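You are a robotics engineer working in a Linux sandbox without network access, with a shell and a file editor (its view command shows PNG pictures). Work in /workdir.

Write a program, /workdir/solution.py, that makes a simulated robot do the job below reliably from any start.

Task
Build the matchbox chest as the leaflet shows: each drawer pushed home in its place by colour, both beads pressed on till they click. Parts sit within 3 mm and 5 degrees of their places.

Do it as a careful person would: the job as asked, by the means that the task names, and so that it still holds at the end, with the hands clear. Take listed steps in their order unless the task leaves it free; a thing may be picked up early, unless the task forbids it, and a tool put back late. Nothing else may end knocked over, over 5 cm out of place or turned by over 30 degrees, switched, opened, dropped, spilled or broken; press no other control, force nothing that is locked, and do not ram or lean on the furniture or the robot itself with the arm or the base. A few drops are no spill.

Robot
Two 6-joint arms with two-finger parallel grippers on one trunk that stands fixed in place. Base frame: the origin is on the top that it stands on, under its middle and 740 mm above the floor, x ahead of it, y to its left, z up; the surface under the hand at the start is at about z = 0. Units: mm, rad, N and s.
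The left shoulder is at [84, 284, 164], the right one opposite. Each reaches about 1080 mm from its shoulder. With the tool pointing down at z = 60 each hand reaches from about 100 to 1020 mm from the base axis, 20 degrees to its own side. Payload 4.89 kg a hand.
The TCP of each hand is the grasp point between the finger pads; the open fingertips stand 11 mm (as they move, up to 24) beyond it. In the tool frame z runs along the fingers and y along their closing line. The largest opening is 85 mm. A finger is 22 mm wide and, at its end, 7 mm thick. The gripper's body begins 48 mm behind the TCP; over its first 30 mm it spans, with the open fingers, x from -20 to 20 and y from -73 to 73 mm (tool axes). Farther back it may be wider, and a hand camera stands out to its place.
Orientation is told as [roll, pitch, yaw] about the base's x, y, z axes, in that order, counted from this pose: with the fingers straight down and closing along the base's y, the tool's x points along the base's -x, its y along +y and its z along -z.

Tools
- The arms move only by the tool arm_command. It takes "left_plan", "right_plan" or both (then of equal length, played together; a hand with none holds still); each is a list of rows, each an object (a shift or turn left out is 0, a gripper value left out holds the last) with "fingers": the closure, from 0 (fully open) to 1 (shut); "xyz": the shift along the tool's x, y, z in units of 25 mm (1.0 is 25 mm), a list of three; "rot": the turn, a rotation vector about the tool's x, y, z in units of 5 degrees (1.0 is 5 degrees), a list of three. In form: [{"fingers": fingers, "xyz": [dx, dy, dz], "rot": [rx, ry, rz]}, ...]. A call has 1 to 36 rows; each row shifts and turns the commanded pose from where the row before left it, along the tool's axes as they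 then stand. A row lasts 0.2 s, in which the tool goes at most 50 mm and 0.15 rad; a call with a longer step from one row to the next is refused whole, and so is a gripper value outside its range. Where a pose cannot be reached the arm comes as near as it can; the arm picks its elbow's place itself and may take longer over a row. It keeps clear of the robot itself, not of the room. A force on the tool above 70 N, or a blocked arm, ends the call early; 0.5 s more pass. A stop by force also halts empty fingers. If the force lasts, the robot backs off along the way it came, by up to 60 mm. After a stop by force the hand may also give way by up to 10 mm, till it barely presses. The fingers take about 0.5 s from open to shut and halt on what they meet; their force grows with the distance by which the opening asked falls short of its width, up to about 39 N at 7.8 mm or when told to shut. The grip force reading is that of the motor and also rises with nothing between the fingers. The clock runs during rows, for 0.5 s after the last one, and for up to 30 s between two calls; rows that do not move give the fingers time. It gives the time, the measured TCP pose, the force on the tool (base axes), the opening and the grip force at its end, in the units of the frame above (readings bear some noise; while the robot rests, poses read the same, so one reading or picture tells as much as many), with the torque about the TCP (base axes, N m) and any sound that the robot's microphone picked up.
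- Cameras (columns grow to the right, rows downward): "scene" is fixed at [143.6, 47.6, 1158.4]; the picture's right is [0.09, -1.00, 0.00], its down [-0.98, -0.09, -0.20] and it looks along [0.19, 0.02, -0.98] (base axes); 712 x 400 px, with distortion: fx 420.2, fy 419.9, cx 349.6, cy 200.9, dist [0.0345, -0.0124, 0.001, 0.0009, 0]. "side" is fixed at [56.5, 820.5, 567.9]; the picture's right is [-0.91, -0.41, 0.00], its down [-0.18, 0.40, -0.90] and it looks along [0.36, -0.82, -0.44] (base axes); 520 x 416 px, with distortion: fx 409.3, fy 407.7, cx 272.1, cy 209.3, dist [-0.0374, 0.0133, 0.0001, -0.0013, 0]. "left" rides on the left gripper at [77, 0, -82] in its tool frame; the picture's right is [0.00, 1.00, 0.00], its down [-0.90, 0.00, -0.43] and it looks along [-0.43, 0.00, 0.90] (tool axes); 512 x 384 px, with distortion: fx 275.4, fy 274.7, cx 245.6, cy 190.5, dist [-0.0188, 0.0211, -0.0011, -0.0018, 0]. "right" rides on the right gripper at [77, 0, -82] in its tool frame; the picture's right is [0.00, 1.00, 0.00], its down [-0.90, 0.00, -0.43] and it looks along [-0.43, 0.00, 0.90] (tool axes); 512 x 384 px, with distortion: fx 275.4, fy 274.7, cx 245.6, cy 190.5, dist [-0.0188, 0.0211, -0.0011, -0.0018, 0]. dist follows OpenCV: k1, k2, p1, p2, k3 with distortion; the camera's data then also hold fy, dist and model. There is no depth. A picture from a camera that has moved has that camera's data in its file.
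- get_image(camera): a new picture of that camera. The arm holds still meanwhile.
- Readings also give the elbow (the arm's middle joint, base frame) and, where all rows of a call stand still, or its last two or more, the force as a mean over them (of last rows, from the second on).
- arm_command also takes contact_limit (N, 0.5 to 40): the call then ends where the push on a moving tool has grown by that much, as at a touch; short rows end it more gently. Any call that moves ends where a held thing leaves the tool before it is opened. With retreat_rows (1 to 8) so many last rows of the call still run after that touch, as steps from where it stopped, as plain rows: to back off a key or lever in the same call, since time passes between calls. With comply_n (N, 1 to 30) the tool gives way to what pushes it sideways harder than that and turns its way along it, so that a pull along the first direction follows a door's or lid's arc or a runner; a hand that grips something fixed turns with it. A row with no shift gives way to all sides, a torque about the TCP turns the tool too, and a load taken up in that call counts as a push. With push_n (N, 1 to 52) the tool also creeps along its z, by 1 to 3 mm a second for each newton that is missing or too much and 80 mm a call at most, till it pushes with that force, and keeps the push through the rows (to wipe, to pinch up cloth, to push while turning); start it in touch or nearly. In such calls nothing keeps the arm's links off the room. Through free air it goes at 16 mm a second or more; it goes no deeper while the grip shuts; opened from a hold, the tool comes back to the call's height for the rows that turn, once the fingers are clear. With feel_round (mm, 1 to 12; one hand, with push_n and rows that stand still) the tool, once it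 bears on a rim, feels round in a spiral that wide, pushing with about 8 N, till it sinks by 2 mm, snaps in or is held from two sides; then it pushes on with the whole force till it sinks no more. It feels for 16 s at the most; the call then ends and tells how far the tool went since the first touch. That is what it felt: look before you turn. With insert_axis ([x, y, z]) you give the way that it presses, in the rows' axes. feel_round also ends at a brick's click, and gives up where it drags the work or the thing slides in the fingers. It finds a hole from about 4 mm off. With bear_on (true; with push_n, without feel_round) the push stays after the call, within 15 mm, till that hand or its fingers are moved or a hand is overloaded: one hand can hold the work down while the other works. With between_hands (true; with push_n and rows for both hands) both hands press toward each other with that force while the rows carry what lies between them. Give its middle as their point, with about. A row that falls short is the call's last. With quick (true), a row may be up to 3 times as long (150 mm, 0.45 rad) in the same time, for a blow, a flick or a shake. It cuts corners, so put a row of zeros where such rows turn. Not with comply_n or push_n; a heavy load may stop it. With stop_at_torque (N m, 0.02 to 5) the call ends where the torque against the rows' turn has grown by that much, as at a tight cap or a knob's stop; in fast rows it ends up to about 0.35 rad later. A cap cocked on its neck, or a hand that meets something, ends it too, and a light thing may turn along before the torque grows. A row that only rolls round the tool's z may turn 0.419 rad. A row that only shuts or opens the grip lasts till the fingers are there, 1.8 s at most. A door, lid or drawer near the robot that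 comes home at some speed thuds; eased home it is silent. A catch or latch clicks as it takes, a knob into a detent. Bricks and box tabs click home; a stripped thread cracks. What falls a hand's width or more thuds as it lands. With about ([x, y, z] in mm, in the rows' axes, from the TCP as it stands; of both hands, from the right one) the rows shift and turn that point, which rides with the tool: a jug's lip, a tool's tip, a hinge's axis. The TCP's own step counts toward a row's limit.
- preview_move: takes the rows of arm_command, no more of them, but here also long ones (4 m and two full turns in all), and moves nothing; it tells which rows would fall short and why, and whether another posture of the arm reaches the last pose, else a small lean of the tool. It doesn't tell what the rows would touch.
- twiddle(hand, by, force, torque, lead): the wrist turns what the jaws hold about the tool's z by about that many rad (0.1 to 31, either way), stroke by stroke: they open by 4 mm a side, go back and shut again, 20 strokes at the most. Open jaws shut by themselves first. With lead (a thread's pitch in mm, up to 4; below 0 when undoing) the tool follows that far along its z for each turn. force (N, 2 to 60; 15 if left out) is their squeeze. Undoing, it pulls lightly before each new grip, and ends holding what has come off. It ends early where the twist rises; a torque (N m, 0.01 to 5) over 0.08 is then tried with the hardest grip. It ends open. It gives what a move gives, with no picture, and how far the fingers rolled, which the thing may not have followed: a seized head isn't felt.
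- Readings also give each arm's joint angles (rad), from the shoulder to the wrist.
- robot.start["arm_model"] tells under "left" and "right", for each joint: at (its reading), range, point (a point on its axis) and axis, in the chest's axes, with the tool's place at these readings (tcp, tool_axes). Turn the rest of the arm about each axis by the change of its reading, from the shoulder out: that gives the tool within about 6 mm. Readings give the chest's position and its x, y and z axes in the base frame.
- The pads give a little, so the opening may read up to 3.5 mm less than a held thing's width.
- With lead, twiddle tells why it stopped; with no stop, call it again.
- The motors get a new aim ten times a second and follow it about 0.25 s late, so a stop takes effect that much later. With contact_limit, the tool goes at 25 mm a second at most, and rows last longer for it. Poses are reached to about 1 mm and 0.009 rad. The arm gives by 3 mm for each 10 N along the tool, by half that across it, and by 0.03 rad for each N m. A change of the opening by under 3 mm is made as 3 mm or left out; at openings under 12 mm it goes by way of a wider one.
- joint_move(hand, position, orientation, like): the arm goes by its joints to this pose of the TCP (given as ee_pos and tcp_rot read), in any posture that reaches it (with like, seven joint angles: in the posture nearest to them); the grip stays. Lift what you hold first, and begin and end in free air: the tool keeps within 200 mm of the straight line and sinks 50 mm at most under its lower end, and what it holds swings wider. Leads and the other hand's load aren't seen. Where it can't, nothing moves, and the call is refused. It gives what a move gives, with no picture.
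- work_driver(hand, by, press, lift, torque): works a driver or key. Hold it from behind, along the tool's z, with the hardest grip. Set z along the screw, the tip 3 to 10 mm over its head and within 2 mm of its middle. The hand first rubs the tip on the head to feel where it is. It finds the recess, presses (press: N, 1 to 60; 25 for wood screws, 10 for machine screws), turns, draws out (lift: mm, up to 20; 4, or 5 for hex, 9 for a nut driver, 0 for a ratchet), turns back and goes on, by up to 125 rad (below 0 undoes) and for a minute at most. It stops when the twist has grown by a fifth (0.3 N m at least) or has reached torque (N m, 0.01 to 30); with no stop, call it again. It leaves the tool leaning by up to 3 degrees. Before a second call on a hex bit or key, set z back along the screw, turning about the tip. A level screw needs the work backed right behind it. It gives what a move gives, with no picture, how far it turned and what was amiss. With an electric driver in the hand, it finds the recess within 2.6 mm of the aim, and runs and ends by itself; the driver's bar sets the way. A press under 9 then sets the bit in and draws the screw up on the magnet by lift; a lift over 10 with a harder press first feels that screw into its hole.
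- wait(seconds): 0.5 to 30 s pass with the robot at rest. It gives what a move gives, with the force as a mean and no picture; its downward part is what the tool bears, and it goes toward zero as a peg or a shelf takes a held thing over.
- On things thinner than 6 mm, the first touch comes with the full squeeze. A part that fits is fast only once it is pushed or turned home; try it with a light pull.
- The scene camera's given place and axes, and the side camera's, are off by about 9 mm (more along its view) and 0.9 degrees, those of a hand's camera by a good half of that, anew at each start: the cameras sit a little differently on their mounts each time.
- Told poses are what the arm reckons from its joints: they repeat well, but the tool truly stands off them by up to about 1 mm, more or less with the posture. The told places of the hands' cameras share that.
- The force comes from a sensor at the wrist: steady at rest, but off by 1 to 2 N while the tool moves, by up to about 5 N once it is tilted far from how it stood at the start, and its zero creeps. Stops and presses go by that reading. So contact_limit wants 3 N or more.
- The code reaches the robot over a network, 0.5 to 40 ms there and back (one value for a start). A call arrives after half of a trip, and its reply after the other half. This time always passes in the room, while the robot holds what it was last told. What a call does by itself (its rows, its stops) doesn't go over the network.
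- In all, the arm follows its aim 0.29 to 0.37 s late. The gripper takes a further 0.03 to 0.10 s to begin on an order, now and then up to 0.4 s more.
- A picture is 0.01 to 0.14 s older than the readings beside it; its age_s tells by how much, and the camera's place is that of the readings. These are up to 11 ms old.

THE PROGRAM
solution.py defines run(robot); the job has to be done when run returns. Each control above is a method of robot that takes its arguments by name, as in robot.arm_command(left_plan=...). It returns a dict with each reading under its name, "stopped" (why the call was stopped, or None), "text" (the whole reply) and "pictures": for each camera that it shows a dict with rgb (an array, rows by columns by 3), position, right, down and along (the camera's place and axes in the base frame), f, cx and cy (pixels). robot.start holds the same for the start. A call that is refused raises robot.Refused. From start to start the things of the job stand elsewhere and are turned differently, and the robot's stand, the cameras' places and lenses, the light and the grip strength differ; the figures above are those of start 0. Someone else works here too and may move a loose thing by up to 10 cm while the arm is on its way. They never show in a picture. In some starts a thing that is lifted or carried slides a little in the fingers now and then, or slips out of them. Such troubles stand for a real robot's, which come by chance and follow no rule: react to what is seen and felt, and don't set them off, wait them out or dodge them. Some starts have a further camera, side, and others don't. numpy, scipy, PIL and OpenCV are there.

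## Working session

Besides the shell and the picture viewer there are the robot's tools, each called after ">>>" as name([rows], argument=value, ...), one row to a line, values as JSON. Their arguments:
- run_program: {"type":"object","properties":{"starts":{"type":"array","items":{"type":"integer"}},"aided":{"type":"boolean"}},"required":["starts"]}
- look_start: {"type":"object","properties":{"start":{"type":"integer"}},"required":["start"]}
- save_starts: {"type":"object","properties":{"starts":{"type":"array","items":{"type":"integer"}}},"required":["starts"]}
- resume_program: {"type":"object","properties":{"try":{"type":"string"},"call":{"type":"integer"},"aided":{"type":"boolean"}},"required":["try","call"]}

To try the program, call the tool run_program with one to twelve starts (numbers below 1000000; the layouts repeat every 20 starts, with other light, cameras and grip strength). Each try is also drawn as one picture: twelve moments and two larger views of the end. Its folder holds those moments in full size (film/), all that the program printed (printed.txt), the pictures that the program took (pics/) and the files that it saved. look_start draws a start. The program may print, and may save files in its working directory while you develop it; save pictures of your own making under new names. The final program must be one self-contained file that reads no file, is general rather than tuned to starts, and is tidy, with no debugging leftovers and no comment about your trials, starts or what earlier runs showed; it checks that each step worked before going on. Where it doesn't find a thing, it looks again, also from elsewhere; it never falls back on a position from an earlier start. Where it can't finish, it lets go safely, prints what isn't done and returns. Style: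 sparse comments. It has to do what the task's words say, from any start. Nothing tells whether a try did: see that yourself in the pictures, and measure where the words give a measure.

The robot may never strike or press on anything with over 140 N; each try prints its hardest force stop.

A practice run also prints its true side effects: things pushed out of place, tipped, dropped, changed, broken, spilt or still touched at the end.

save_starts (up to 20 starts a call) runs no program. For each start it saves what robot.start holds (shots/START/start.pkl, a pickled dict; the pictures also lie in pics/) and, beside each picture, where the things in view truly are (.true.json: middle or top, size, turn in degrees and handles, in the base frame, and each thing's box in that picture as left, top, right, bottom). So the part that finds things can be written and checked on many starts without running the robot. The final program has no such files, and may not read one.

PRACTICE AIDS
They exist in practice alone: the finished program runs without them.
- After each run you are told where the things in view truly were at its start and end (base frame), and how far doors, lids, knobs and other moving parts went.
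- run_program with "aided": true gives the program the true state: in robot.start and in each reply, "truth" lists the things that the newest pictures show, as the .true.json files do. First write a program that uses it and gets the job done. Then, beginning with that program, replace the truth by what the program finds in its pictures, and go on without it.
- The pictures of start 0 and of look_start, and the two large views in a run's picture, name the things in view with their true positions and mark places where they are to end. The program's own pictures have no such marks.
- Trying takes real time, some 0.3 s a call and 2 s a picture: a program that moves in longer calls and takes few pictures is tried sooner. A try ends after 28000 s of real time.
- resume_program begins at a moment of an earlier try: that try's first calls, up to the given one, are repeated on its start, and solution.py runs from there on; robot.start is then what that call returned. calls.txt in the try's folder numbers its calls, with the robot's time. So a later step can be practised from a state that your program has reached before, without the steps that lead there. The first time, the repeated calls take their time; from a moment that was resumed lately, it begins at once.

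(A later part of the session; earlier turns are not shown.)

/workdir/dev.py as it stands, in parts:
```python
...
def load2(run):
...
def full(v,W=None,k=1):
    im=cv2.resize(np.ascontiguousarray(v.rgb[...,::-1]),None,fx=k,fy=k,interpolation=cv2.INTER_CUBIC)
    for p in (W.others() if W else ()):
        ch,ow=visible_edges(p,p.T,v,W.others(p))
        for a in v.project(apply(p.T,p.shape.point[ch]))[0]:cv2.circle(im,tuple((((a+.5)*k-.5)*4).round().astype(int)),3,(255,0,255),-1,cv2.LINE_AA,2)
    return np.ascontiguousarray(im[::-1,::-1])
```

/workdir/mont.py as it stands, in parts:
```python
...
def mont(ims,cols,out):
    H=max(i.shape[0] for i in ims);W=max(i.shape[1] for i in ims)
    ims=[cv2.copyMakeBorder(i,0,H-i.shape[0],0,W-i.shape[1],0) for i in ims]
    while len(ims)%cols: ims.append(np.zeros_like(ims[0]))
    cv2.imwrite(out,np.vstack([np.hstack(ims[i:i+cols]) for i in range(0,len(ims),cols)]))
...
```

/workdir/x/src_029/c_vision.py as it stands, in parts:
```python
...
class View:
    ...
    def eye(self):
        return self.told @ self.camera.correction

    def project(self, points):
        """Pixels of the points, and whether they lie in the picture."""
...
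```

```bash
cd /workdir && cat src/c_vision.py dev.py rs.py src/z_dev.py
```

```text
# ---------------------------------------------------------------- seeing

HUES = {"red": (-15, 11), "green": (80, 165), "blue": (195, 250),
        "brown": (12, 27), "wood": (26, 64), "warm": (-10, 45)}
LEEWAY = np.array([1, 1, 1, 0.25, 0.25, 0.25])  # of a told camera pose


def sample(image, pixels):
    pixels = np.ascontiguousarray(pixels, np.float32)
    return cv2.remap(image, pixels, None, cv2.INTER_LINEAR, borderMode=cv2.BORDER_REPLICATE)


def ramp(value, zero, one):
    return np.clip((value - zero) / (one - zero), 0, 1)


class Camera:
    """How a hand's camera differs from what is told of it."""

    def __init__(self):
        self.correction = np.eye(4)
        self.cast = np.ones(3, np.float32)


class View:
    def __init__(self, picture, camera, tool, opening):
        self.rgb, self.camera, self.tool = picture["rgb"], camera, tool
        self.fingers = finger_solids(int(round(opening)))
        self.focal = np.array([picture["f"], picture.get("fy", picture["f"])])
        self.centre = np.array([picture["cx"], picture["cy"]])
        self.dist = np.array(picture.get("dist", np.zeros(5)), float)
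        u, _, v = np.linalg.svd(np.array([picture["right"], picture["down"], picture["along"]]).T)
        self.told = pose(picture["position"], u @ v)
        self.signals = {}

    @property
    def eye(self):
        return self.told @ self.camera.correction

    def project(self, points):
        """Pixels of the points, and whether they lie in the picture."""
        local = apply(inv(self.eye), points)
        x, y = np.clip(np.moveaxis(local[..., :2] / np.maximum(local[..., 2:], 1), -1, 0), -1.3, 1.3)
        k1, k2, p1, p2, k3 = self.dist
        r = x * x + y * y
        radial = 1 + r * (k1 + r * (k2 + r * k3))
        pixels = np.stack([x * radial + 2 * p1 * x * y + p2 * (r + 2 * x * x),
                           y * radial + 2 * p2 * x * y + p1 * (r + 2 * y * y)], -1) * self.focal + self.centre
        size = np.array(self.rgb.shape[1::-1])
        return pixels, (abs(pixels - size / 2) < size / 2 - 6).all(-1) & (local[..., 2] > 20)

    def rays(self, pixels):
        """Directions through the pixels, in the camera's axes."""
        K = np.c_[np.diag([*self.focal, 0])[:, :2], [*self.centre, 1]]
        flat = cv2.undistortPoints(np.asarray(pixels, float).reshape(-1, 1, 2), K, self.dist)[:, 0]
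        return np.c_[flat, np.ones(len(flat))]

    def hidden(self, points, others=(), margin=1.0):
        """Which points lie behind the fingers or behind other parts."""
        eye = self.eye[:3, 3]
        sight = points.mean(0) - eye
        reach = norm(points - points.mean(0), axis=1).max()
        groups = [(self.fingers, self.tool, margin)]
        for other in others:
            t = np.clip((other.middle - eye) @ sight / (sight @ sight), 0, 1)
            if norm(eye + t * sight - other.middle) < other.shape.radius + reach:
                groups.append((other.shape.solids, other.T, -0.6))
        result = np.zeros(len(points), bool)
        for solids, T, grown in groups:
            local, source = apply(inv(T), points), apply(inv(T), eye)
            for solid in solids:
                result |= solid.hides(local, source, grown)
        return result

    def open_sky(self):
        """Small picture that is 0 on the fingers."""
        if "sky" not in self.signals:
            h, w = self.rgb.shape[:2]
            grid = np.stack(np.meshgrid(np.arange(0, w, 8), np.arange(0, h, 8)), -1)
            free = ~self.hidden(apply(self.eye, 300 * self.rays(grid)), margin=2.5)
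            self.signals["sky"] = free.reshape(grid.shape[:2]).astype(np.float32)
        return self.signals["sky"]

    def signal(self, colour):
        """How strongly each pixel shows the colour: 0 on grey and on other hues."""
        if colour not in self.signals:
            rgb = self.rgb.astype(np.float32) / self.camera.cast
            hue, saturation, _ = cv2.split(cv2.cvtColor(cv2.GaussianBlur(rgb, (0, 0), 0.8), cv2.COLOR_RGB2HSV))
            hue = (hue + 60) % 360 - 60
            if colour == "yellow":
                match = ramp(hue, 32, 38) * ramp(hue, 75, 65) * ramp(hue + 40 * saturation, 56, 63)
            else:
                low, high = HUES[colour]
                match = ramp(hue, low - 3, low + 3) * ramp(hue, high + 3, high - 3)
            self.signals[colour] = (rgb.max(2) * match * ramp(saturation, 0.07, 0.2)).astype(np.float32)
        return self.signals[colour]


def calibrate(camera, views):
    """Find the camera's colour cast and its true place on the hand; give the points that this triangulates."""
    pixels = np.vstack([cv2.blur(v.rgb, (3, 3))[130::4, ::4].reshape(-1, 3) for v in views]).astype(np.float32)
    pixels = pixels[pixels.mean(1) > 35]
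    camera.cast = np.median(pixels / pixels.mean(1, keepdims=True), 0)

    sift = cv2.SIFT_create(3000, contrastThreshold=0.012, enable_precise_upscale=True)
    features = []
    for view in views:
        free = cv2.resize(view.open_sky(), view.rgb.shape[1::-1]) > 0.99
        keys, descriptors = sift.detectAndCompute(cv2.cvtColor(view.rgb, cv2.COLOR_RGB2GRAY), free.astype(np.uint8))
        features.append((view.rays([k.pt for k in keys]), descriptors, [k.size for k in keys]))
    pairs = []
    for i, j in combinations(range(len(views)), 2):
        for m, n in cv2.BFMatcher().knnMatch(features[i][1], features[j][1], k=2):
            if m.distance < 0.75 * n.distance and features[i][2][m.queryIdx] < 8:
                pairs.append((i, j, *features[i][0][m.queryIdx], *features[j][0][m.trainIdx]))
    pairs = np.array(pairs)
    told = np.array([v.told for v in views])

    def triangulate(x, pairs):
        """x: the camera's correction, then each view's own small error."""
        A, B = (told @ [twist(x[:6] + own * LEEWAY) for own in x[6:].reshape(-1, 6)])[pairs[:, :2].T.astype(int)]
        a, b = (np.einsum("nij,nj->ni", C[:, :3, :3], ray) for C, ray in ((A, pairs[:, 2:5]), (B, pairs[:, 5:])))
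        base, across = B[:, :3, 3] - A[:, :3, 3], np.cross(a, b)
        slopes = [np.einsum("nji,nj->ni", C[:, :3, :2], np.cross(base, ray)) for C, ray in ((A, b), (B, a))]
        miss = views[0].focal[0] * (across * base).sum(1) / norm(np.hstack(slopes), axis=1)
        depth = (np.cross(base, b) * across).sum(1) / (across * across).sum(1)
        return miss, A[:, :3, 3] + a * depth[:, None], depth

    x = np.zeros(6 + 6 * len(views))
    for limit, scale, prior in ((20, 5, 1e4), (15, 3, 1e4), (8, 2, 1e4), *((5, s, 1) for s in np.geomspace(2, 0.4, 6))):
        miss, points, depth = triangulate(x, pairs)
        good = (abs(miss) < limit) & (depth > 100) & (points[:, 2] > -60) & (points[:, 2] < 300)
        miss, points = miss[good], points[good]
        J = np.stack([triangulate(x + step, pairs[good])[0] - miss for step in 0.01 * np.eye(len(x))], 1) / 0.01
        weight = 1 / (1 + (miss / scale) ** 2) ** 2
        stiffness = np.where(np.arange(len(x)) < 6, 1e-3, prior)
        x -= np.linalg.solve(J.T @ (J * weight[:, None]) + np.diag(stiffness), J.T @ (weight * miss) + stiffness * x)
    camera.correction = twist(x[:6])
    return points[abs(miss) < 0.5]


def in_sight(part, T, view, others, points, pieces):
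    """Which of these points of the part lie in the picture with nothing before them."""
    shape, eye = part.shape, apply(inv(T), view.eye[:3, 3])
    seen = view.project(apply(T, points))[1]
    for k, solid in enumerate(shape.solids if len(shape.solids) > 1 else ()):
        seen &= (pieces == k) | ~solid.hides(points, eye, 0.7)
    return seen & ~view.hidden(apply(T, points), others) if seen.any() else seen


def visible_edges(part, T, view, others):
    """The edge points worth measuring in this view, and the way from each to its darker side."""
    shape = part.shape
    sight = apply(inv(T), view.eye[:3, 3]) - shape.point
    sight /= norm(sight, axis=1, keepdims=True)
    swap = (shape.second @ T[2, :3] > shape.first @ T[2, :3])[:, None]
    upper, lower = np.where(swap, shape.second, shape.first), np.where(swap, shape.first, shape.second)
    a, b = (sight * upper).sum(1), (sight * lower).sum(1)
    outline = (a * b < 0) & (~shape.sharp | (np.maximum(a, b) > 0.28))
    crease = shape.sharp & (upper @ T[2, :3] > 0.6) & (a > 0.28) & (b > 0)
    side_on = abs((sight * shape.tangent).sum(1)) < 0.95
    chosen = np.flatnonzero(np.where(shape.hole, a > 0.3, outline | crease) & side_on)
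    chosen = chosen[in_sight(part, T, view, others, shape.point[chosen], shape.piece[chosen])]
    for other in others if part.placed else ():
        if other.placed and other.shape in (STOREY, TOP):
            chosen = chosen[other.shape.solids[0].distance(apply(inv(other.T) @ T, shape.point[chosen])) > 1.5]
    return chosen, np.where(crease[:, None], lower - upper, shape.outward)[chosen]


def measure_edges(part, T, view, chosen, outward, reach):
    """For each edge point: pixels to the edge seen, its contrast, and pixels per mm of a shift."""
    shape = part.shape
    points = apply(T, shape.point[chosen])
    pixels = view.project(points)[0]
    slope = np.stack([view.project(points + 0.1 * axis)[0] - pixels for axis in (X, Y, Z)], -1) * 10
    tangent = np.einsum("nij,nj->ni", slope, shape.tangent[chosen] @ T[:3, :3].T)
    tangent /= norm(tangent, axis=1, keepdims=True)
    normal = tangent[:, ::-1] * (1, -1)
    gradient = np.einsum("ni,nij->nj", normal, slope)
    sign = np.sign((gradient * (outward @ T[:3, :3].T)).sum(1))[:, None]
    normal, gradient = normal * sign, gradient * sign

    span = int(2 * max(2.0, reach * np.median(norm(gradient, axis=1))))
    steps = np.arange(-span - 8, span + 9) / 2
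    lines = [pixels[:, None] + steps[:, None] * normal[:, None] + side * tangent[:, None] for side in (-1.2, 0, 1.2)]
    strength = np.zeros(lines[0].shape[:2], np.float32)
    for k in np.unique(shape.piece[chosen]):
        rows = shape.piece[chosen] == k
        strength[rows] = sum(sample(view.signal(shape.colours[k] or part.colour), line[rows]) for line in lines) / 3
    mean = cv2.blur(strength, (5, 1))
    inside, outside = mean[:, 5:-11], mean[:, 11:-5]
    contrast = (inside - outside) / (inside + outside + 35)
    best = (contrast * (1 - 0.5 * (steps[8:-8] / steps[-9]) ** 2)).argmax(1)
    rows = np.arange(len(chosen))[:, None]

    profile = sum(sample(view.rgb, line).astype(np.float32) for line in lines)[rows, best[:, None] + np.arange(17)]
    jump = profile[:, 2:6].mean(1) - profile[:, 11:15].mean(1)
    fall = np.maximum(np.einsum("nkc,nc->nk", profile[:, 2:-4] - profile[:, 4:-2], jump), 0)
    fall = np.maximum(fall - 0.5 * fall.max(1, keepdims=True), 0) + 1e-6
    offset = steps[8 + best] + fall @ np.arange(-5, 6) / 2 / fall.sum(1)
    return offset, contrast[rows[:, 0], best], gradient


def fit(part, T, views, others, reaches, give, riders=()):
    """Move the part from T, by about `give` (its own axes), till its edges lie on those in the views.

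    Riders move with it and count as well. Gives the pose and the share of the edges that were found.
    """
    anchor, middle, share = T, shift(*part.shape.middle), 0.0
    members = [(part, shift())] + [(rider, inv(part.T) @ rider.T) for rider in riders]
    stiffness = np.diag(1 / np.array(give, float) ** 2)
    for reach in reaches:
        found = []
        for view, (member, place) in product(views, members):
            chosen, outward = visible_edges(member, T @ place, view, [other for other in others if other is not member])
            if len(chosen) > 4:
                offset, contrast, gradient = measure_edges(member, T @ place, view, chosen, outward, reach)
                gradient = gradient @ T[:3, :3]
                lever = np.radians(np.cross(apply(place, member.shape.point[chosen]) - part.shape.middle, gradient))
                found.append(np.c_[offset, ramp(contrast, 0.1, 0.35), gradient, lever])
        if sum(map(len, found)) < 15:
            return T, 0.0
        found = np.vstack(found)
        offset, trust, J = found[:, 0], found[:, 1], found[:, 2:]
        moved = inv(anchor @ middle) @ T @ middle
        moved = np.r_[moved[:3, 3], np.degrees(turn_between(np.eye(4), moved))]
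        step = np.zeros(6)
        for scale in np.geomspace(max(1.0, reach * np.median(norm(J[:, :3], axis=1))), max(0.5, reach / 5), 6):
            weight = trust / (1 + ((offset - J @ step) / scale) ** 2) / max(1.0, scale) ** 2 / 2
            step = np.linalg.solve(J.T @ (J * weight[:, None]) + stiffness, J.T @ (weight * offset) - stiffness @ moved)
        T = T @ middle @ twist(step) @ inv(middle)
        share = np.mean(trust * np.exp(-((offset - J @ step) / 1.2) ** 2))
    return T, share


def cues_in_sight(part, T, view, others):
    cues, piece = part.shape.cues, len(part.shape.solids) - 1
    sight = apply(inv(T), view.eye[:3, 3]) - cues[:, :3]
    facing = (sight * cues[:, 6:9]).sum(1) >= 0.45 * norm(sight, axis=1) * norm(cues[:, 6:9], axis=1)
    dark, light = (in_sight(part, T, view, others, points, piece) for points in (cues[:, :3], cues[:, 3:6]))
    return cues[facing & dark & light]


def evidence(part, T, views, others=()):
    """From -1 to 1: do the views show the part this way round? 0 where they can't tell."""
    votes = [np.zeros(6)]
    for view in views:
        seen = cues_in_sight(part, T, view, others)
        if len(seen):
            signal = view.signal(part.shape.colours[-1] or part.colour)
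            dark, light = sample(signal, view.project(apply(T, [seen[:, :3], seen[:, 3:6]]))[0]) + 10
            votes.append(seen[:, 9] * (2 * ramp(dark / light, 0.75, 0.45) - 1))
    return np.concatenate(votes).mean()


def bore_seen(centre, axes, views, others):
    """For each way that a bead's axis may point, how plainly the views show the dark bore at its foot."""
    across = np.cross(axes, (0.01, 0.02, 1))
    across /= norm(across, axis=1, keepdims=True)
    disc = RING[:, :1] * across[:, None] + RING[:, 1:2] * np.cross(axes, across)[:, None]
    mouths, votes = centre - 8 * axes, np.zeros(len(axes))
    for view in views:
        red, sight = view.rgb[..., 0].astype(np.float32) + 1, centre - view.eye[:3, 3]
        dark, light = (sample(red, view.project(mouths[:, None] + r * disc)[0]) for r in (1.6, 4.9))
        facing = ramp(axes @ sight / norm(sight), 0.2, 0.4) * ~view.hidden(mouths, others)
        votes += facing * ramp(dark.mean(1) / np.percentile(light, 25, axis=1), 0.9, 0.4)
    return votes


def fit_bead(part, T, views, others):
    """A bead's outline tells where it lies, its bore how it is tipped; with no bore in sight it stands upright."""
    upright = shift(*apply(T, BEAD.middle) - BEAD.middle)
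    T, share = fit(part, upright, views, others, (7, 3, 1.5), (5, 5, 5, 0.01, 0.01, 0.01))
    centre, turns = apply(T, BEAD.middle), np.vstack(BEAD.rests[1:])
    votes = bore_seen(centre, turns[:, :3, 2], views, others)
    dbg('bore', round(votes.max(), 2))  #DEV
    if votes.max() > 0.12:
        tipped = shift(*centre) @ turns[votes.argmax()] @ shift(*-BEAD.middle)
        tipped, tipped_share = fit(part, tipped, views, others, (3, 1.5), (3, 3, 3, 0.01, 0.01, 0.01))
        if tipped_share + 0.2 * votes.max() > share - 0.06:
            return tipped, max(share, tipped_share)
    return T, share


def plan_view(colour, views, cells):
    """For each cell, the share of the views in which it shows the colour."""
    votes, seen = np.zeros((2, *cells.shape[:2]), np.float32)
    for view in views:
        pixels, inside = view.project(cells)
        inside &= sample(view.open_sky(), pixels / 8) > 0.99
        votes += inside * ramp(sample(view.signal(colour), pixels), 12, 35)
        seen += inside
    return votes / np.maximum(seen, 1.5)


def footprints(share, outline, cell):
    """Cells and turns at which the outline matches the plan view, the best first."""
    size = int((norm(outline, axis=1).max() + 13) / cell)
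    grid = np.stack(np.mgrid[-size:size + 1, -size:size + 1], -1) * cell
    planes = ConvexHull(outline).equations
    yaws = np.arange(0, 180, 6 if size * cell > 33 else 180)
    matches = []
    for yaw in yaws:
        distance = (grid @ turn("z", yaw)[:2, :2] @ planes[:, :2].T + planes[:, 2]).max(-1)
        body, rim = np.clip(-distance, -2, 2) + 2, np.maximum(distance - 2, 0) * (distance < 12)
        kernel = body / body.sum() - 0.7 * rim / rim.sum()
        matches.append(cv2.filter2D(share, -1, kernel, borderType=cv2.BORDER_CONSTANT))
    best, which = np.max(matches, 0), np.argmax(matches, 0)
    peaks = np.argwhere((best == cv2.dilate(best, np.ones((13, 13)))) & (best > 0.3))
    return [(i, j, yaws[which[i, j]]) for i, j in sorted(peaks, key=lambda p: -best[tuple(p)])]
import pickle,glob,os,sys,time
exec(''.join(open(f'/workdir/src/{n}.py').read() for n in ('a_geo','b_parts','c_vision','d_world','e_arm','f_grips','g_task')))
def dbg(*a):pass
from mont import mont
SH={'storey':(STOREY,'wood'),'top':(TOP,'brown'),'crest':(CREST,'warm'),'bead':(BEAD,'yellow'),'drawer':(DRAWER,None),'plinth':(PLINTH,'brown')}
def load(run,recal=False):
    L=pickle.load(open(run+'/log.pkl','rb'));cams={n:Camera() for n in('left','right')};V=[]
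    for o in L:
        v=View(o['pictures'][o['cam']],cams[o['cam']],o['T'],o['opening']);v.tag=o['tag'];v.side=o['cam'];v.thing=o.get('thing');V.append(v)
    f=run+'/cal2.pkl'
    if recal or not os.path.exists(f):
        out={}
        for n,c in cams.items():
            pts=calibrate(c,[v for v in V if v.side==n and v.tag=='cal']);out[n]=(c.correction,c.cast,pts)
        pickle.dump(out,open(f,'wb'))
    out=pickle.load(open(f,'rb'))
    for n,c in cams.items():c.correction,c.cast,c.cloud=out[n]
    return V,cams
def truth_part(t,V):
    k=t['name'].split()[-1];sh,col=SH[k];c=(sh.corners.min(0)+sh.corners.max(0))/2
    T=shift(*t['centre'])@turn('z',t['yaw']+90)@shift(*-c)
    p=Part(k,sh,col);p.T=T;p.tilt=t['tilt']
    if col is None:
        sc={c:sum(float(sample(v.signal(c),v.project(p.middle[None,None])[0])[0,0]) for v in V) for c in('red','green','blue')};p.colour=max(sc,key=sc.get)
    return p
def draw(p,T,v,others=(),k=3,pad=14,size=None,reach=1):
    ch,ow=visible_edges(p,T,v,others);px=v.project(apply(T,p.shape.corners))[0]
    lo=np.maximum(px.min(0)-pad,0).astype(int);hi=np.minimum(px.max(0)+pad,[511,383]).astype(int)
    if size:k=size/max(hi-lo)
    im=cv2.resize(np.ascontiguousarray(v.rgb[lo[1]:hi[1],lo[0]:hi[0],::-1]),None,fx=k,fy=k,interpolation=cv2.INTER_CUBIC)
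    if len(ch):
        off,con,g=measure_edges(p,T,v,ch,ow,reach);q=v.project(apply(T,p.shape.point[ch]))[0]
        for a,o,c in zip(q,off,con):
            cv2.circle(im,tuple((((a-lo+.5)*k-.5)*4).round().astype(int)),5,(255,0,255) if c<.15 else (0,255,0) if abs(o)<.7 else (0,0,255),-1,cv2.LINE_AA,2)
    return np.ascontiguousarray(im[::-1,::-1])
RUNS=sorted(glob.glob('/workdir/runs/00[89]*'))
def rect(v,T,o,ex,ey,ru,rv,k=6,grid=10,gain=1):
    u,w=np.meshgrid(np.arange(ru[0],ru[1],1/k),np.arange(rv[0],rv[1],1/k))
    P=apply(T,np.array(o,float)+u[...,None]*np.array(ex,float)+w[...,None]*np.array(ey,float))
    im=cv2.remap(v.rgb[...,::-1].copy(),v.project(P)[0].astype(np.float32),None,cv2.INTER_CUBIC)
    im=np.clip(im*float(gain),0,255).astype(np.uint8)
    for a in range(int(np.ceil(ru[0]/grid))*grid,int(ru[1]),grid):
        x=int(round((a-ru[0])*k));cv2.putText(im,str(a),(x-8,10),0,.35,(255,255,0),1)
        for b in range(int(np.ceil(rv[0]/grid))*grid,int(rv[1]),grid):
            cv2.drawMarker(im,(x,int(round((b-rv[0])*k))),(255,255,0),cv2.MARKER_CROSS,4,1)
    for b in range(int(np.ceil(rv[0]/grid))*grid,int(rv[1]),grid):cv2.putText(im,str(b),(0,int((b-rv[0])*k)+3),0,.35,(255,255,0),1)
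    return im
def load2(run):
    run=sorted(glob.glob(f'/workdir/runs/{run}*'))[0] if not run.startswith('/') else run
    D=pickle.load(open(run+'/log.pkl','rb'));cams={}
    for n,(c,k) in D['cams'].items():cams[n]=Camera();cams[n].correction,cams[n].cast=c,k
    V=[]
    for o in D['log']:
        p=dict(o['pic']);p['rgb']=cv2.imdecode(p['rgb'],1)
        v=View(p,cams[o['cam']],o['T'],o['opening']);v.o=o;v.side=o['cam'];V.append(v)
    return V,cams
def world_at(v):
    W=World()
    for q,(T,pl) in zip([W.plinth]+W.loose,v.o['parts']):q.T,q.placed=T,pl
    if W.plinth.T is not None:W.lay_out(np.zeros((0,3)))
    return W
def full(v,W=None,k=1):
    im=cv2.resize(np.ascontiguousarray(v.rgb[...,::-1]),None,fx=k,fy=k,interpolation=cv2.INTER_CUBIC)
    for p in (W.others() if W else ()):
        ch,ow=visible_edges(p,p.T,v,W.others(p))
        for a in v.project(apply(p.T,p.shape.point[ch]))[0]:cv2.circle(im,tuple((((a+.5)*k-.5)*4).round().astype(int)),3,(255,0,255),-1,cv2.LINE_AA,2)
    return np.ascontiguousarray(im[::-1,::-1])
import pickle,sys,glob,os
run=sorted(glob.glob(f'/workdir/runs/{sys.argv[1]}*'))[0];c=pickle.load(open(run+'/checks.pkl','rb'))[int(sys.argv[2])]
if 'cloud' not in c:c['cloud']=pickle.load(open('x/clouds.pkl','rb'))[int(run.split('start')[1])][0].astype('f4')
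os.system('./mk.sh');open('solution.py','a').write(f"\nRESUME = pickle.loads({pickle.dumps(c)!r})\n"+(open(sys.argv[3]).read() if len(sys.argv)>3 else ''));print(os.path.basename(run),'call',c['call'])


import pickle, traceback, time, os
DEV = dict(log=[], calls=0, truth={}, b=None, t=0, lines=[])
def dbg(*a):
    out = []
    for x in a:
        if isinstance(x, Part):
            if x.T is None: x = f'{x.name} None'
            else:
                c = apply(x.T, (x.shape.corners.min(0) + x.shape.corners.max(0)) / 2)
                x = f"{x.name} {c.round(1)} y{wrap(heading(x.T) - 90):.0f} t{np.degrees(np.arccos(np.clip(x.T[2, 2], -1, 1))):.0f}"
        out.append(str(x).replace('np.float64', '').replace('\n', ' / '))
    DEV['lines'].append(f"[{DEV['calls']} {DEV['t']:.0f}s p{len(DEV['log'])}] " + ' '.join(out))
class Spy:
    def __init__(s, r): s.r = r; s.start = r.start; s.Refused = r.Refused
    def __getattr__(s, name):
        def call(**k):
            o = getattr(s.r, name)(**k); DEV['calls'] += 1; DEV['t'] = o.get('time_s', DEV['t'])
            for l in o['text'].split('\n'):
                if l.startswith('heard'): dbg('HEARD', l[:120])
            if o.get('stopped') and 'as much as was asked' not in o['stopped']: dbg('STOPPED', o['stopped'][:160])
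            if name == 'get_image':
                b = DEV['b']; arm = [a for a in b.arms if a.side == k['camera']][0]
                p = dict(o['pictures'][arm.side]); p['rgb'] = cv2.imencode('.webp', p['rgb'], [cv2.IMWRITE_WEBP_QUALITY, 101])[1]
                DEV['log'].append(dict(pic=p, cam=arm.side, T=arm.T, opening=arm.width + 2 if arm.held else arm.opening, held=b.world.loose.index(arm.held) if arm.held else None,
                    parts=[(None if q.T is None else q.T.copy(), q.placed) for q in [b.world.plinth] + b.world.loose], truth=o.get('truth'), call=DEV['calls']))
            return o
        return call
RESUME = None
def checkpoint(b, seat):
    DEV['step'] = DEV.get('step', -1) + 1
    if RESUME and DEV['step'] < RESUME['step']: return True
    dbg('=====', DEV['step'], seat.name); w = b.world
    DEV.setdefault('checks', {})[DEV['step']] = dict(step=DEV['step'], call=DEV['calls'], cams=[(a.camera.correction, a.camera.cast) for a in b.arms], board=w.board, cloud=w.cloud,
        parts=[(q.T, q.placed, q.tumbled) for q in [w.plinth] + w.loose], seats=[w.loose.index(s.part) if s.part else None for s in b.seats])
_survey = Builder.survey
def _resume(b):
    if not RESUME: return _survey(b)
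    w = b.world
    for a, (c, k) in zip(b.arms, RESUME['cams']): a.camera.correction, a.camera.cast = c, k
    w.plinth.T = RESUME['board']; w.lay_out(RESUME['cloud'])
    for q, x in zip([w.plinth] + w.loose, RESUME['parts']): q.T, q.placed, q.tumbled = x
    for s, i in zip(b.seats, RESUME['seats']): s.part, s.done = None if i is None else w.loose[i], i is not None
    b.arm = max(b.arms, key=lambda a: gap(a.T, a.home)[0])
Builder.survey = _resume
_init = Builder.__init__
def _new(s, r): _init(s, r); DEV['b'] = s
Builder.__init__ = _new
_run = run
def run(robot):
    t0 = time.process_time()
    try: _run(Spy(robot))
    except Exception: dbg('CRASH', traceback.format_exc()[-900:]); print(DEV['lines'][-1][-200:])
    dbg('cpu', round(time.process_time() - t0))
    open('dbg.txt', 'w').write('\n'.join(DEV['lines']) + '\n')
    pickle.dump(DEV.get('checks'), open('checks.pkl', 'wb'))
    pickle.dump(dict(log=DEV['log'], cams={a.side: (a.camera.correction, a.camera.cast) for a in DEV['b'].arms}), open('log.pkl', 'wb'))
```

```bash
cd /workdir && cat src/e_arm.py; ls runs/035_start82; tail -40 runs/035_start82/printed.txt
```

```text
# ---------------------------------------------------------------- moving

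FLOORS = (60, 90, 120, 140, 165)  # heights at which a hand may travel


class Trouble(Exception):
    """A step did not go as planned."""


class Arm:
    def __init__(self, robot, side, world):
        self.robot, self.side, self.world = robot, side, world
        self.sign = 1 if side == "left" else -1
        self.camera = Camera()
        self.home = tool_pose((330, 500 * self.sign, 270), 0)
        self.held = self.hold = self.gripped = self.width = self.lost = None
        self.read(robot.start)
        self.aim = self.T  # the commanded pose, from which the rows count
        self.asked_from, self.unreached = self.T, []
        self.barred = []  # goals on the way to which the arm met something

    def read(self, reply):
        turned = Rotation.from_euler("xyz", reply[f"{self.side}_tcp_rot"]).as_matrix()
        self.T = pose(reply[f"{self.side}_ee_pos"], turned @ DOWN)
        self.opening = reply[f"{self.side}_opening"]
        self.force = np.array(reply[f"{self.side}_ft_force"])
        if self.held:
            self.held.T = self.T @ self.hold

    def command(self, rows, **options):
        before, reply = self.T, self.robot.arm_command(**{f"{self.side}_plan": rows}, **options)
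        self.read(reply)
        for row in rows:
            turned = Rotation.from_rotvec(np.multiply(row.get("rot", 0 * Z), 5), degrees=True)
            self.aim = self.aim @ pose(np.multiply(row.get("xyz", 0 * Z), 25), turned.as_matrix())
        if reply["stopped"] or not alike(self.aim, self.T, 1.5, 1):
            self.aim = self.T
        else:
            shifted, turned = 0.3 * (np.array(gap(before, self.T)) > 2)
            error = Rotation.from_rotvec(turned * turn_between(self.aim, self.T))
            self.aim = self.aim @ pose(shifted * (inv(self.aim) @ self.T)[:3, 3], error.as_matrix())
        if self.held and self.opening < self.gripped - min(3.0, self.gripped / 2):
            part = self.held
            dbg('DROP', part, self.opening)  #DEV
            self.held, self.lost, part.T = None, (part, part.middle), None
            raise Trouble(f"the {part.name} slipped out of the fingers")
        return reply

    def fingers(self, opening):
        if abs(opening - self.opening) > 2:
            self.command([{"fingers": float(np.clip(1 - opening / 85, 0, 1))}])

    def grab(self, part, hold, width):
        """Shut on the part; tells whether something of its width is held."""
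        self.fingers(width - 9)
        self.command([{}, {}])
        dbg('grab', part.name, width, self.opening)  #DEV
        if abs(self.opening - width) > min(4.5, width - 1):
            return False
        self.held, self.hold, self.gripped, self.width = part, hold, min(self.opening, width - 1), width
        return True

    def let_go(self, opening):
        self.held = None
        self.fingers(opening)

    def carries_at(self, T):
        self.hold, self.held.T = inv(self.T) @ T, T

    def picture(self):
        picture = self.robot.get_image(camera=self.side)["pictures"][self.side]
        return View(picture, self.camera, self.T, self.width + 2 if self.held else self.opening)

    def azimuth(self, T):
        wrist = (T[:3, 3] - 242 * T[:3, 2])[:2] - BASES[self.side]
        return np.degrees(np.arctan2(wrist[1], wrist[0]) + self.sign * np.arcsin(min(1, 127 / norm(wrist))))

    def wind(self, T):
        """How far the last joint is turned at this pose."""
        x, y, _ = turn("z", self.azimuth(T))[:3, 1] @ T[:3, :3]
        return np.degrees(np.arctan2(-x, y))

    def stop(self, T):
        """Position and angles of a pose, its yaw within the range of the wrist."""
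        angles, yaw = tool_angles(T), self.azimuth(T) + self.wind(T)
        angles[0] = yaw + wrap(angles[0] - yaw)
        return np.r_[T[:3, 3], angles]

    def roundabout(self, start, end):
        """Stops that have the hand do its turning away from the robot's own body."""
        stops = [np.r_[370, np.clip((start[1] + end[1]) / 2, -300, 300), stop[2:]] for stop in (start, end)]
        for stop in stops:
            azimuth = self.azimuth(tool_pose(stop[:3], *stop[3:]))
            stop[3] = np.clip(stop[3], azimuth - 150, azimuth + 150)
        return [start, *stops, end]

    def skin(self, opening=None):
        """Points on the hand and on what it holds; given an opening, on the empty hand."""
        points = hand_skin(round(self.opening if opening is None else opening))
        return np.vstack([points, apply(self.hold, self.held.shape.skin)]) if self.held and opening is None else points

    def clearance(self, T, opening=None, without=None):
        """How far the hand, its wrist and what it holds would be from everything else at this pose."""
        things = [thing for thing in self.world.others(self.held) if thing is not without] + self.world.fixed
        elbow_axis = turn("z", self.azimuth(T))[:3, 1]
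        back = np.cross(elbow_axis, T[:3, 2])
        joint = T[:3, 3] - 242 * T[:3, 2] + 100 * back / max(norm(back), 0.1)
        wrist = joint + np.outer([0, 55, 110, 165], self.sign * elbow_axis)
        hand = apply(T, self.skin(opening))
        return min(separation(hand, things + self.world.robot), hand[:, 2].min() + TOUCHY,
                   separation(wrist, things, 115) - 84, wrist[:, 2].min() - 83)

    def path(self, stops, step=40.0, angle=8.3):
        poses = []
        for a, b in zip(stops, stops[1:]):
            n = int(max(norm((b - a)[:3]) / step, abs(b - a)[3:].sum() / angle)) + 1
            poses += [tool_pose(s[:3], *s[3:]) for s in np.linspace(a, b, n + 1)[1:]]
        return poses

    def rows(self, poses):
        return [{"xyz": ((inv(A) @ B)[:3, 3] / 25).tolist(), "rot": (turn_between(A, B) / np.radians(5)).tolist()}
                for A, B in zip([self.aim] + poses, poses)]

    def in_reach(self, stops):
        stops, coarse = [self.stop(self.aim), *stops], 1.0
        while len(self.path(stops, 60 * coarse, 20 * coarse)) > 36:
            coarse *= 1.3
        rows = self.rows(self.path(stops, 60 * coarse, 20 * coarse))
        try:
            text = self.robot.preview_move(**{f"{self.side}_plan": rows})["text"]
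        except self.robot.Refused:
            return False
        if "short" in text: dbg('reach', self.side, stops[-1].round(), text[text.find('(row'):][:70])  #DEV
        return "short" not in text

    def reaches(self, *tools):
        """Can the arm, from where it is, come down to each of these poses in turn?"""
        if gap(self.asked_from, self.T)[0] > 2:
            self.asked_from, self.unreached = self.T, []
        if any(alike(tool, T, 15, 8) for tool, T in product(tools, self.unreached)):
            return False
        stops = [self.stop(shift(z=max(0, 200 - self.T[2, 3])) @ self.T)]
        for tool in tools:
            hover = tool @ shift(z=-45)
            high = self.stop(shift(z=max(0, 150 - hover[2, 3])) @ hover)
            stops += [*self.roundabout(stops[-1], high)[1:], self.stop(hover), self.stop(tool @ shift(z=3))]
            if not self.in_reach(stops):
                self.unreached.append(tool)
                return False
            stops += [self.stop(hover), high]
        return True

    def follow(self, stops, **options):
        rows = self.rows(self.path([self.stop(self.aim), *stops])) + [{}, {}]
        for first in range(0, len(rows), 36):
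            reply = self.command(rows[first:first + 36], **options)
            if reply["stopped"]:
                if "blocked" in reply["stopped"]:
                    self.barred.append(tool_pose(stops[-1][:3], *stops[-1][3:]))
                raise Trouble(f"the {self.side} arm was {reply['stopped']}")

    def courses(self, start, end, hang):
        """Courses from stop to stop, each at rising heights; what is held stays low for as long as it can."""
        def over(floor, *stops):
            return [(x, y, max(z, floor + hang), *angles) for x, y, z, *angles in stops]

        if self.held:
            yield [over(FLOORS[0], start, end)]
            for back in (15, 110):
                near = (end[0] - back, end[1] + np.clip(start[1] - end[1], -160, 160), 0, *end[3:])
                yield [over(FLOORS[0], start, near) + over(floor, near, end) for floor in FLOORS]
        around = self.roundabout(start, end)
        upright = [start, *((*stop[:4], 0, 0) for stop in around[1:3]), end]
        for stops in ((start, end), around, upright):
            yield [over(floor, *stops) for floor in FLOORS]
            yield [over(200, *stops)]

    def routes(self, goal):
        """Ways to the goal that keep clear of all that is known."""
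        start, end = self.stop(self.T), self.stop(goal)
        ends = [(T, self.clearance(T) - 1.5) for T in (self.T, goal)]
        if ends[1][1] < -1 or any(alike(goal, T, 25, 15) for T in self.barred):
            return

        @lru_cache(None)
        def clear(*leg):
            return all(self.clearance(T) > min(10, *(margin + 0.1 * norm((T - E)[:2, 3]) for E, margin in ends))
                       for T in self.path(np.array(leg), 15, 7))

        hang = max(-(self.skin() @ T[2, :3]).min() for T in (self.T, goal))
        for winding in [0] if abs(end - start)[3] < 120 else [0, -360 * np.sign(end - start)[3]]:
            wound = end + (0, 0, 0, winding, 0, 0)
            for course in self.courses(start, wound, hang):
                ways = ([tuple(start), *stops, tuple(wound)] for stops in course)
                yield from islice((np.array(way[1:]) for way in ways if all(map(clear, way, way[1:]))), 1)

    def go(self, goal):
        """Travel to the goal; False, with nothing moved, where there is no way."""
        for stops in self.routes(goal):
            if self.in_reach(stops):
                self.follow(stops)
                return True
        return False

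    def travel(self, goal):
        if not self.go(goal):
            raise Trouble(f"the {self.side} arm finds no way to {goal[:3, 3].round()}")

    def move(self, goal, **options):
        """A short way in a straight line."""
        start, end = self.stop(self.aim), self.stop(goal)
        end[3] = start[3] + wrap(end[3] - start[3])
        self.follow([end], **options)

    def settle(self, goal, way):
        """Come to the goal along the way, once more if the hand stands off that line."""
        for _ in range(4):
            self.move(shift(*-4 * way) @ goal, contact_limit=7)
            self.move(goal, contact_limit=7)
            if norm(np.cross((self.T - goal)[:3, 3], way)) < 0.6 and gap(self.T, goal)[1] < 0.55:
                break
        dbg('settle', _, (self.T - goal)[:3, 3].round(1), round(gap(self.T, goal)[1], 2))  #DEV

    def feel(self, way, limit):
        """Shift by way, till the push has grown by limit; tells whether it did."""
        n = int(norm(way) / 4) + 1
        reply = self.command([{"xyz": (way @ self.aim[:3, :3] / n / 25).tolist()}] * n + [{}, {}], contact_limit=limit)
        return bool(reply["stopped"])

    def push(self, way, idle, least=0.9):
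        """Shift by way; tells whether the hand then bears against something, however light."""
        if self.feel(way, 4):
            return True
        self.command([{}] * 4)
        dbg('push', way.round(1), (self.force - idle).round(1))  #DEV
        return (idle - self.force) @ way > least * norm(way)

    def idle_force(self):
        self.command([{}] * 4)
        return self.force

    def unload(self):
        """Lower what is held till it bears on something, and let go."""
        if self.held:
            any(self.feel(-100 * Z, 5) for _ in range(4))
            self.let_go(85)
            self.move(self.T @ shift(z=-50))

    def park(self):
        if gap(self.T, self.home)[0] > 20 and not self.go(self.home):
            self.move(shift(z=max(0, 260 - self.T[2, 3])) @ self.T)
            self.read(self.robot.joint_move(hand=self.side, position=self.home[:3, 3].tolist(), orientation=[0, 0, 0],
                                            like=list(self.robot.start[f"{self.side}_joint angles"])))
            self.aim = self.T
calls.txt
checks.pkl
dbg.txt
film
film.png
log.pkl
pics
printed.txt
solution.py
top: the top slipped out of the fingers
top: a top is not to be seen
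Not done: top, left bead, right bead, crest, blue drawer of storey 1, green drawer of storey 1, red drawer of storey 2, blue drawer of storey 2, green drawer of storey 3, red drawer of storey 3.
```

```bash
cd /workdir && sed -n '/===== 3/,$p' runs/035_start82/dbg.txt | cut -c1-170 | head -70; cat mont.py; cat t50.py; cat x.sh; cat x/drop.py; cat x/upto6.py; cat judge.py
```

```text
[215 288s p54] ===== 3 top
[221 299s p56] best top [(0.98), (0.56)]
[221 299s p56] examined top [481.7 291.9  17. ] y-164 t0 0.98 2
[223 299s p56] plan left cost 0.0 73 [-164.    0.   -0.] [-90.  -0.   0.]
[223 299s p56] chest [ 389.02 -120.36   12.04] -0.04 0.57
[223 299s p56] support [-0.02 -0.02 -0.  ] -0.05 0.3
[227 309s p57] hover top [ 0.02 -0.2  -0.26] [0.33 0.06] 0.92
[230 314s p57] down [ 0.09 -0.1  -0.14] [0.2 0.  0. ]
[232 317s p57] grab top 59 58.8
[233 318s p57] lift [-1. -0. 35.]
[235 322s p57] STOPPED stopped in row 17 (left hand): the held thing left the tool; the commanded pose is now the measured one
[235 322s p57] DROP top [385.4 -80.2 147.6] y-90 t0 49.6
[235 322s p57] TROUBLE the top slipped out of the fingers
[246 331s p60] chest [ 389.03 -122.33   11.41] -0.21 0.12
[246 331s p60] verify top 0.0 [-0.07 -0.49 -3.78] 1.1 0.01
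[260 355s p64] best top [(0.08), (0.04)]
[260 355s p64] best top [(0.09), (0.01)]
[260 355s p64] best top [(0.08), (0.05)]
[260 355s p64] best top [(0.08), (0.01)]
[260 355s p64] best top [(0.1), (0.09)]
[260 355s p64] best top [(0.1), (0.02)]
[260 355s p64] best top [(0.1), (0.07)]
[260 355s p64] best top [(0.1), (0.02)]
[260 355s p64] best top [(0.05), (0.03)]
[260 355s p64] best top [(0.08), (0.0)]
[313 440s p80] best top [(0.12), (0.09)]
[313 440s p80] best top [(0.12), (0.1)]
[313 440s p80] best top [(0.12), (0.08)]
[313 440s p80] best top [(0.13), (0.09)]
[313 440s p80] best top [(0.12), (0.09)]
[313 440s p80] found again top None
[366 527s p96] best top [(0.09), (0.09)]
[366 527s p96] best top [(0.09), (0.09)]
[366 527s p96] best top [(0.09), (0.07)]
[366 527s p96] best top [(0.09), (0.08)]
[366 527s p96] best top [(0.1), (0.09)]
[366 527s p96] TROUBLE a top is not to be seen
[418 604s p112] best top [(0.14), (0.1)]
[418 604s p112] best top [(0.1), (0.09)]
[418 604s p112] best top [(0.13), (0.12)]
[418 604s p112] best top [(0.17), (0.1)]
[418 604s p112] best top [(0.11), (0.08)]
[418 604s p112] TROUBLE a top is not to be seen
[470 685s p128] best top [(0.11), (0.1)]
[470 685s p128] best top [(0.11), (0.1)]
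[470 685s p128] best top [(0.06), (0.06)]
[470 685s p128] best top [(0.09), (0.09)]
[470 685s p128] best top [(0.1), (0.07)]
[470 685s p128] TROUBLE a top is not to be seen
[514 755s p141] reach right [ 288. -451.  229.   30.    4.   -9.] (row 5: the arm would meet the robot's body; short by 11.0 mm and 0.14
[515 755s p141] reach right [ 288. -451.  229.   30.    4.   -9.] (row 5: the arm would meet the robot's body; short by 11.0 mm and 0.14
[516 755s p141] reach right [ 288. -451.  229.   30.    4.   -9.] (row 12: the arm would meet the robot's body; short by 16.0 mm and 0.0
[517 755s p141] reach right [ 288. -451.  229.   30.    4.   -9.] (row 12: the arm would meet the robot's body; short by 16.0 mm and 0.0
[518 755s p141] reach right [ 288. -451.  229.   30.    4.   -9.] (row 12: the arm would meet the robot's body; short by 13.0 mm and 0.0
[519 755s p141] reach right [ 288. -451.  229.   30.    4.   -9.] (row 12: the arm would meet the robot's body; short by 13.0 mm and 0.0
[528 767s p144] best top [(0.1), (0.08)]
[528 767s p144] best top [(0.11), (0.06)]
[528 767s p144] best top [(0.11), (0.06)]
[528 767s p144] best top [(0.1), (0.06)]
[528 767s p144] best top [(0.11), (0.06)]
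[528 767s p144] TROUBLE a top is not to be seen
[530 774s p144] cpu 48
import sys,pickle,cv2,numpy as np
def mont(ims,cols,out):
    H=max(i.shape[0] for i in ims);W=max(i.shape[1] for i in ims)
    ims=[cv2.copyMakeBorder(i,0,H-i.shape[0],0,W-i.shape[1],0) for i in ims]
    while len(ims)%cols: ims.append(np.zeros_like(ims[0]))
    cv2.imwrite(out,np.vstack([np.hstack(ims[i:i+cols]) for i in range(0,len(ims),cols)]))
if __name__=='__main__':
    L=pickle.load(open(sys.argv[1]+'/log.pkl','rb'));sc=float(sys.argv[2]);cols=int(sys.argv[3])
    ims=[]
    for k in sys.argv[4:]:
        o=L[int(k)];im=o['pictures'][o['cam']]['rgb'][::-1,::-1,::-1]
        im=cv2.resize(np.ascontiguousarray(im),None,fx=sc,fy=sc,interpolation=cv2.INTER_CUBIC)
        cv2.putText(im,f"{k} {o['tag']}",(4,im.shape[0]-6),0,.5,(0,255,255),1);ims.append(im)
    mont(ims,cols,'v/m.png')
from dev import *
import json
V,cams=load2('032_start72')
def view(n,run='031_start72'):
    f=f'runs/{run}/pics/{n}.json';d=json.load(open(f));d['rgb']=cv2.imread(f[:-4]+'png')[...,::-1]
    return View(d,cams[n.split('_')[1]],shift(z=9000),85)
def wire(im,v,solid,col,k):
    for a,b,*_ in solid.edges:
        px,ins=v.project(np.linspace(a,b,12))
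        for i in range(11):
            if ins[i] and ins[i+1]:cv2.line(im,tuple(((px[i]+.5)*k).round().astype(int)),tuple(((px[i+1]+.5)*k).round().astype(int)),col,1,cv2.LINE_AA)
if __name__=='__main__':
    S=eval(sys.argv[1]);ims=[];k=1.25
    for n in('418_left','421_left','430_left','434_left','437_left','449_left','415_left','407_left','172_left'):
        v=view(n);im=cv2.resize(np.clip((v.rgb[...,::-1]/255.)**.6*255,0,255).astype(np.uint8),None,fx=k,fy=k,interpolation=cv2.INTER_CUBIC)
        for s,c in zip(S,((0,0,255),(0,255,0),(255,255,0),(255,0,255))):wire(im,v,s,c,k)
        ims.append(im);print(n,v.eye[:3,3].round())
    cv2.imwrite('v/trunk.png',np.vstack([np.hstack(ims[i:i+3]) for i in (0,3,6)]))
#!/bin/bash
cd /workdir; cat src/[a-g]_*.py src/z_dev.py $1 > solution.py; python3 -c "import solution"
RNG = None
_follow, _insert = Arm.follow, Builder.insert
def insert(b, arm, part, seat, spin):
    global RNG
    if RNG is None: RNG = np.random.default_rng(int(abs(b.robot.start['left_ee_pos'][0]) * 10 + abs(b.robot.start['right_ee_pos'][1]) * 1000))
    seen = DEV.setdefault('dropped', [])
    if part not in seen:
        seen.append(part)
        DEV['arm'] = RNG.random() < (1 if part.shape in (CREST,) else 0.7 if part.shape is BEAD else 0.5)
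    return _insert(b, arm, part, seat, spin)
def follow(arm, stops, **options):
    if not (DEV.get('arm') and arm.held): return _follow(arm, stops, **options)
    DEV['arm'] = False
    rows = arm.rows(arm.path([arm.stop(arm.aim), *stops]))[:33]
    k = int(RNG.integers(0, len(rows)))
    part = arm.held; rows = (rows + [{}, {}, {}])[:k + 3]; rows[k] = dict(rows[k], fingers=float(max(0, 1 - (arm.width + 12) / 85)))
    arm.command(rows)
    dbg('FORCED DROP', part, k, len(rows))
    arm.held, arm.lost, part.T = None, (part, part.middle), None
    raise Trouble(f"the {part.name} was dropped")
Arm.follow, Builder.insert = follow, insert

def build(b):
    b.survey()
    for seat in b.seats[:6]:
        if checkpoint(b, seat): continue
        b.fill(seat)
Builder.build = build
"""digest of dev logs: events only"""
import sys,glob,re
for pat in sys.argv[1:]:
    for d in sorted(glob.glob(f'/workdir/runs/{pat}*')):
        try:L=open(d+'/dbg.txt').read().split('\n')
        except Exception:print(d,'no log');continue
        ev=[];n=0
        for l in L:
            t=l[l.find(']')+2:]
            if t.startswith('====='):step=t.split()[1]
            if t.startswith('insert'):
                n+=1
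            elif not t.startswith(('settle','push ','in hand','SLID','rim','reach')):
                if n>2:ev.append(f'{step}:ins x{n}')
                n=0
            if t.startswith(('DROP','FORCED','CRASH','lost','shoved','staging','not gripped')):ev.append(f"{step}:{re.sub(r' *[\[].*','',t)}")
            if t.startswith('TROUBLE') and 'slipped' not in t and 'dropped' not in t:ev.append(f'{step}:{t[:70]}')
            if t.startswith('STOPPED') and 'held thing' not in t:ev.append(f'{step}:{t[:90]}')
            if t.startswith('found') and 'None' in t:ev.append(t)
            if t.startswith('=====') and 'review' in t:ev.append('R')
            step=globals().get('step','s')
        print(d[-11:],L[-2][:14],'|','; '.join(ev))
```

View /workdir/runs/035_start82/film.png

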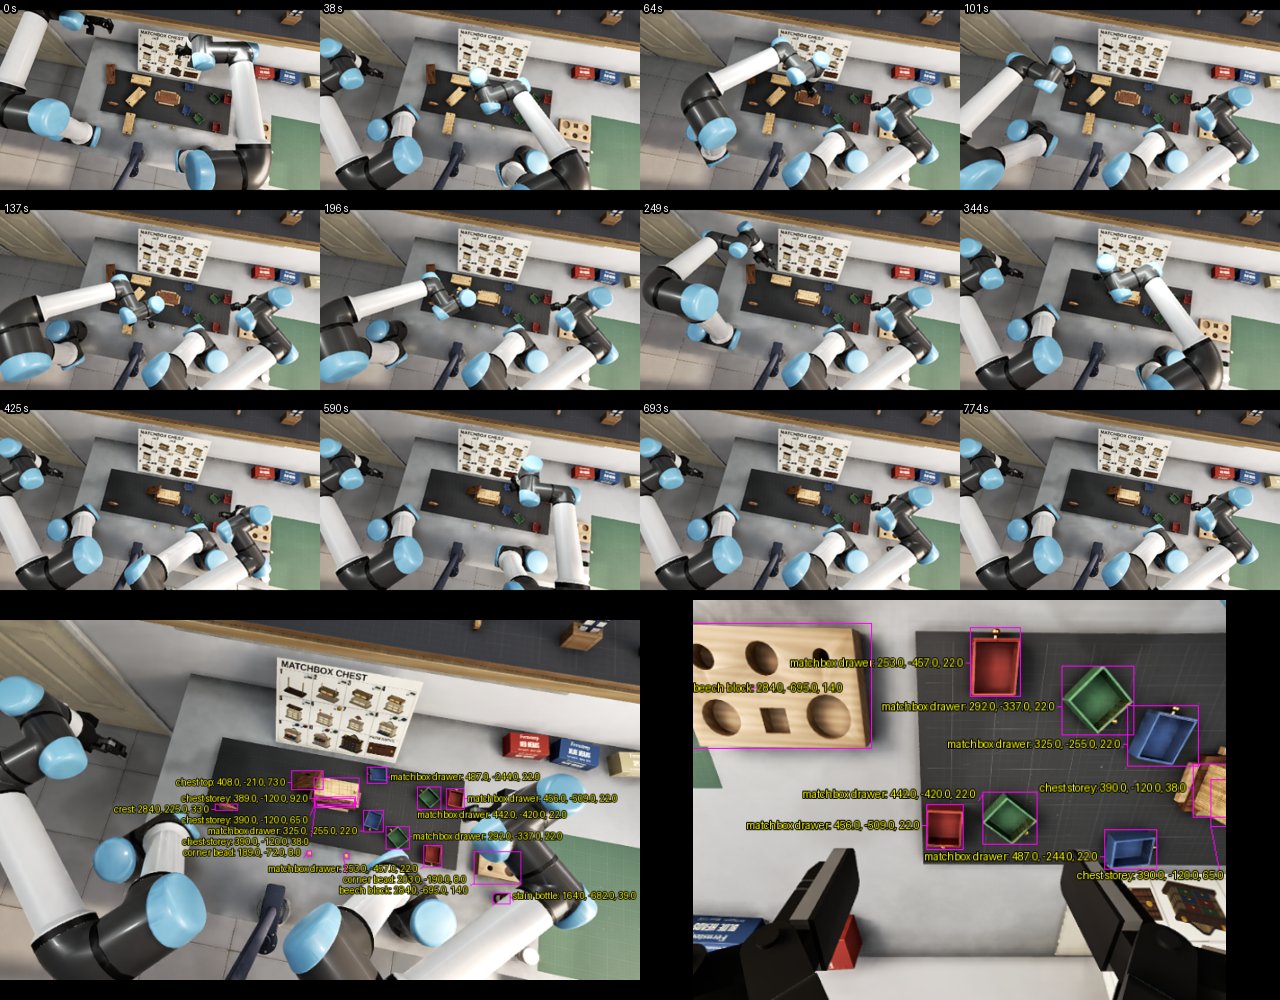

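```bash
cd /workdir && cat > t51.py <<'E'
from dev import *
V,cams=load2('035_start82')
ims=[]
for k in range(57,69):
    v=V[k];c=v.project(np.array([[408,-40,70.]]))[0][0]
    im=full(v);cv2.putText(im,str(k),(4,20),0,.6,(0,255,255),1);ims.append(im);print(k,v.eye[:3,3].round(),c.round())
mont(ims,4,'v/m.png')
E
OMP_NUM_THREADS=1 python3 t51.py
```

```text
57 [451. -43. 247.] [161. -12.]
58 [334. -42. 246.] [388. -12.]
59 [392. -42. 246.] [275. -12.]
60 [256. -87. 315.] [287. 194.]
61 [378.  48. 314.] [275. 136.]
62 [510. -79. 316.] [231. 116.]
63 [ 390. -209.  314.] [227. 206.]
64 [204. 223. 316.] [ 13. 230.]
65 [342. 354. 316.] [290. 327.]
66 [475. 217. 314.] [492. 262.]
67 [335.  86. 316.] [  98. -184.]
68 [203.  14. 315.] [198. 229.]
```

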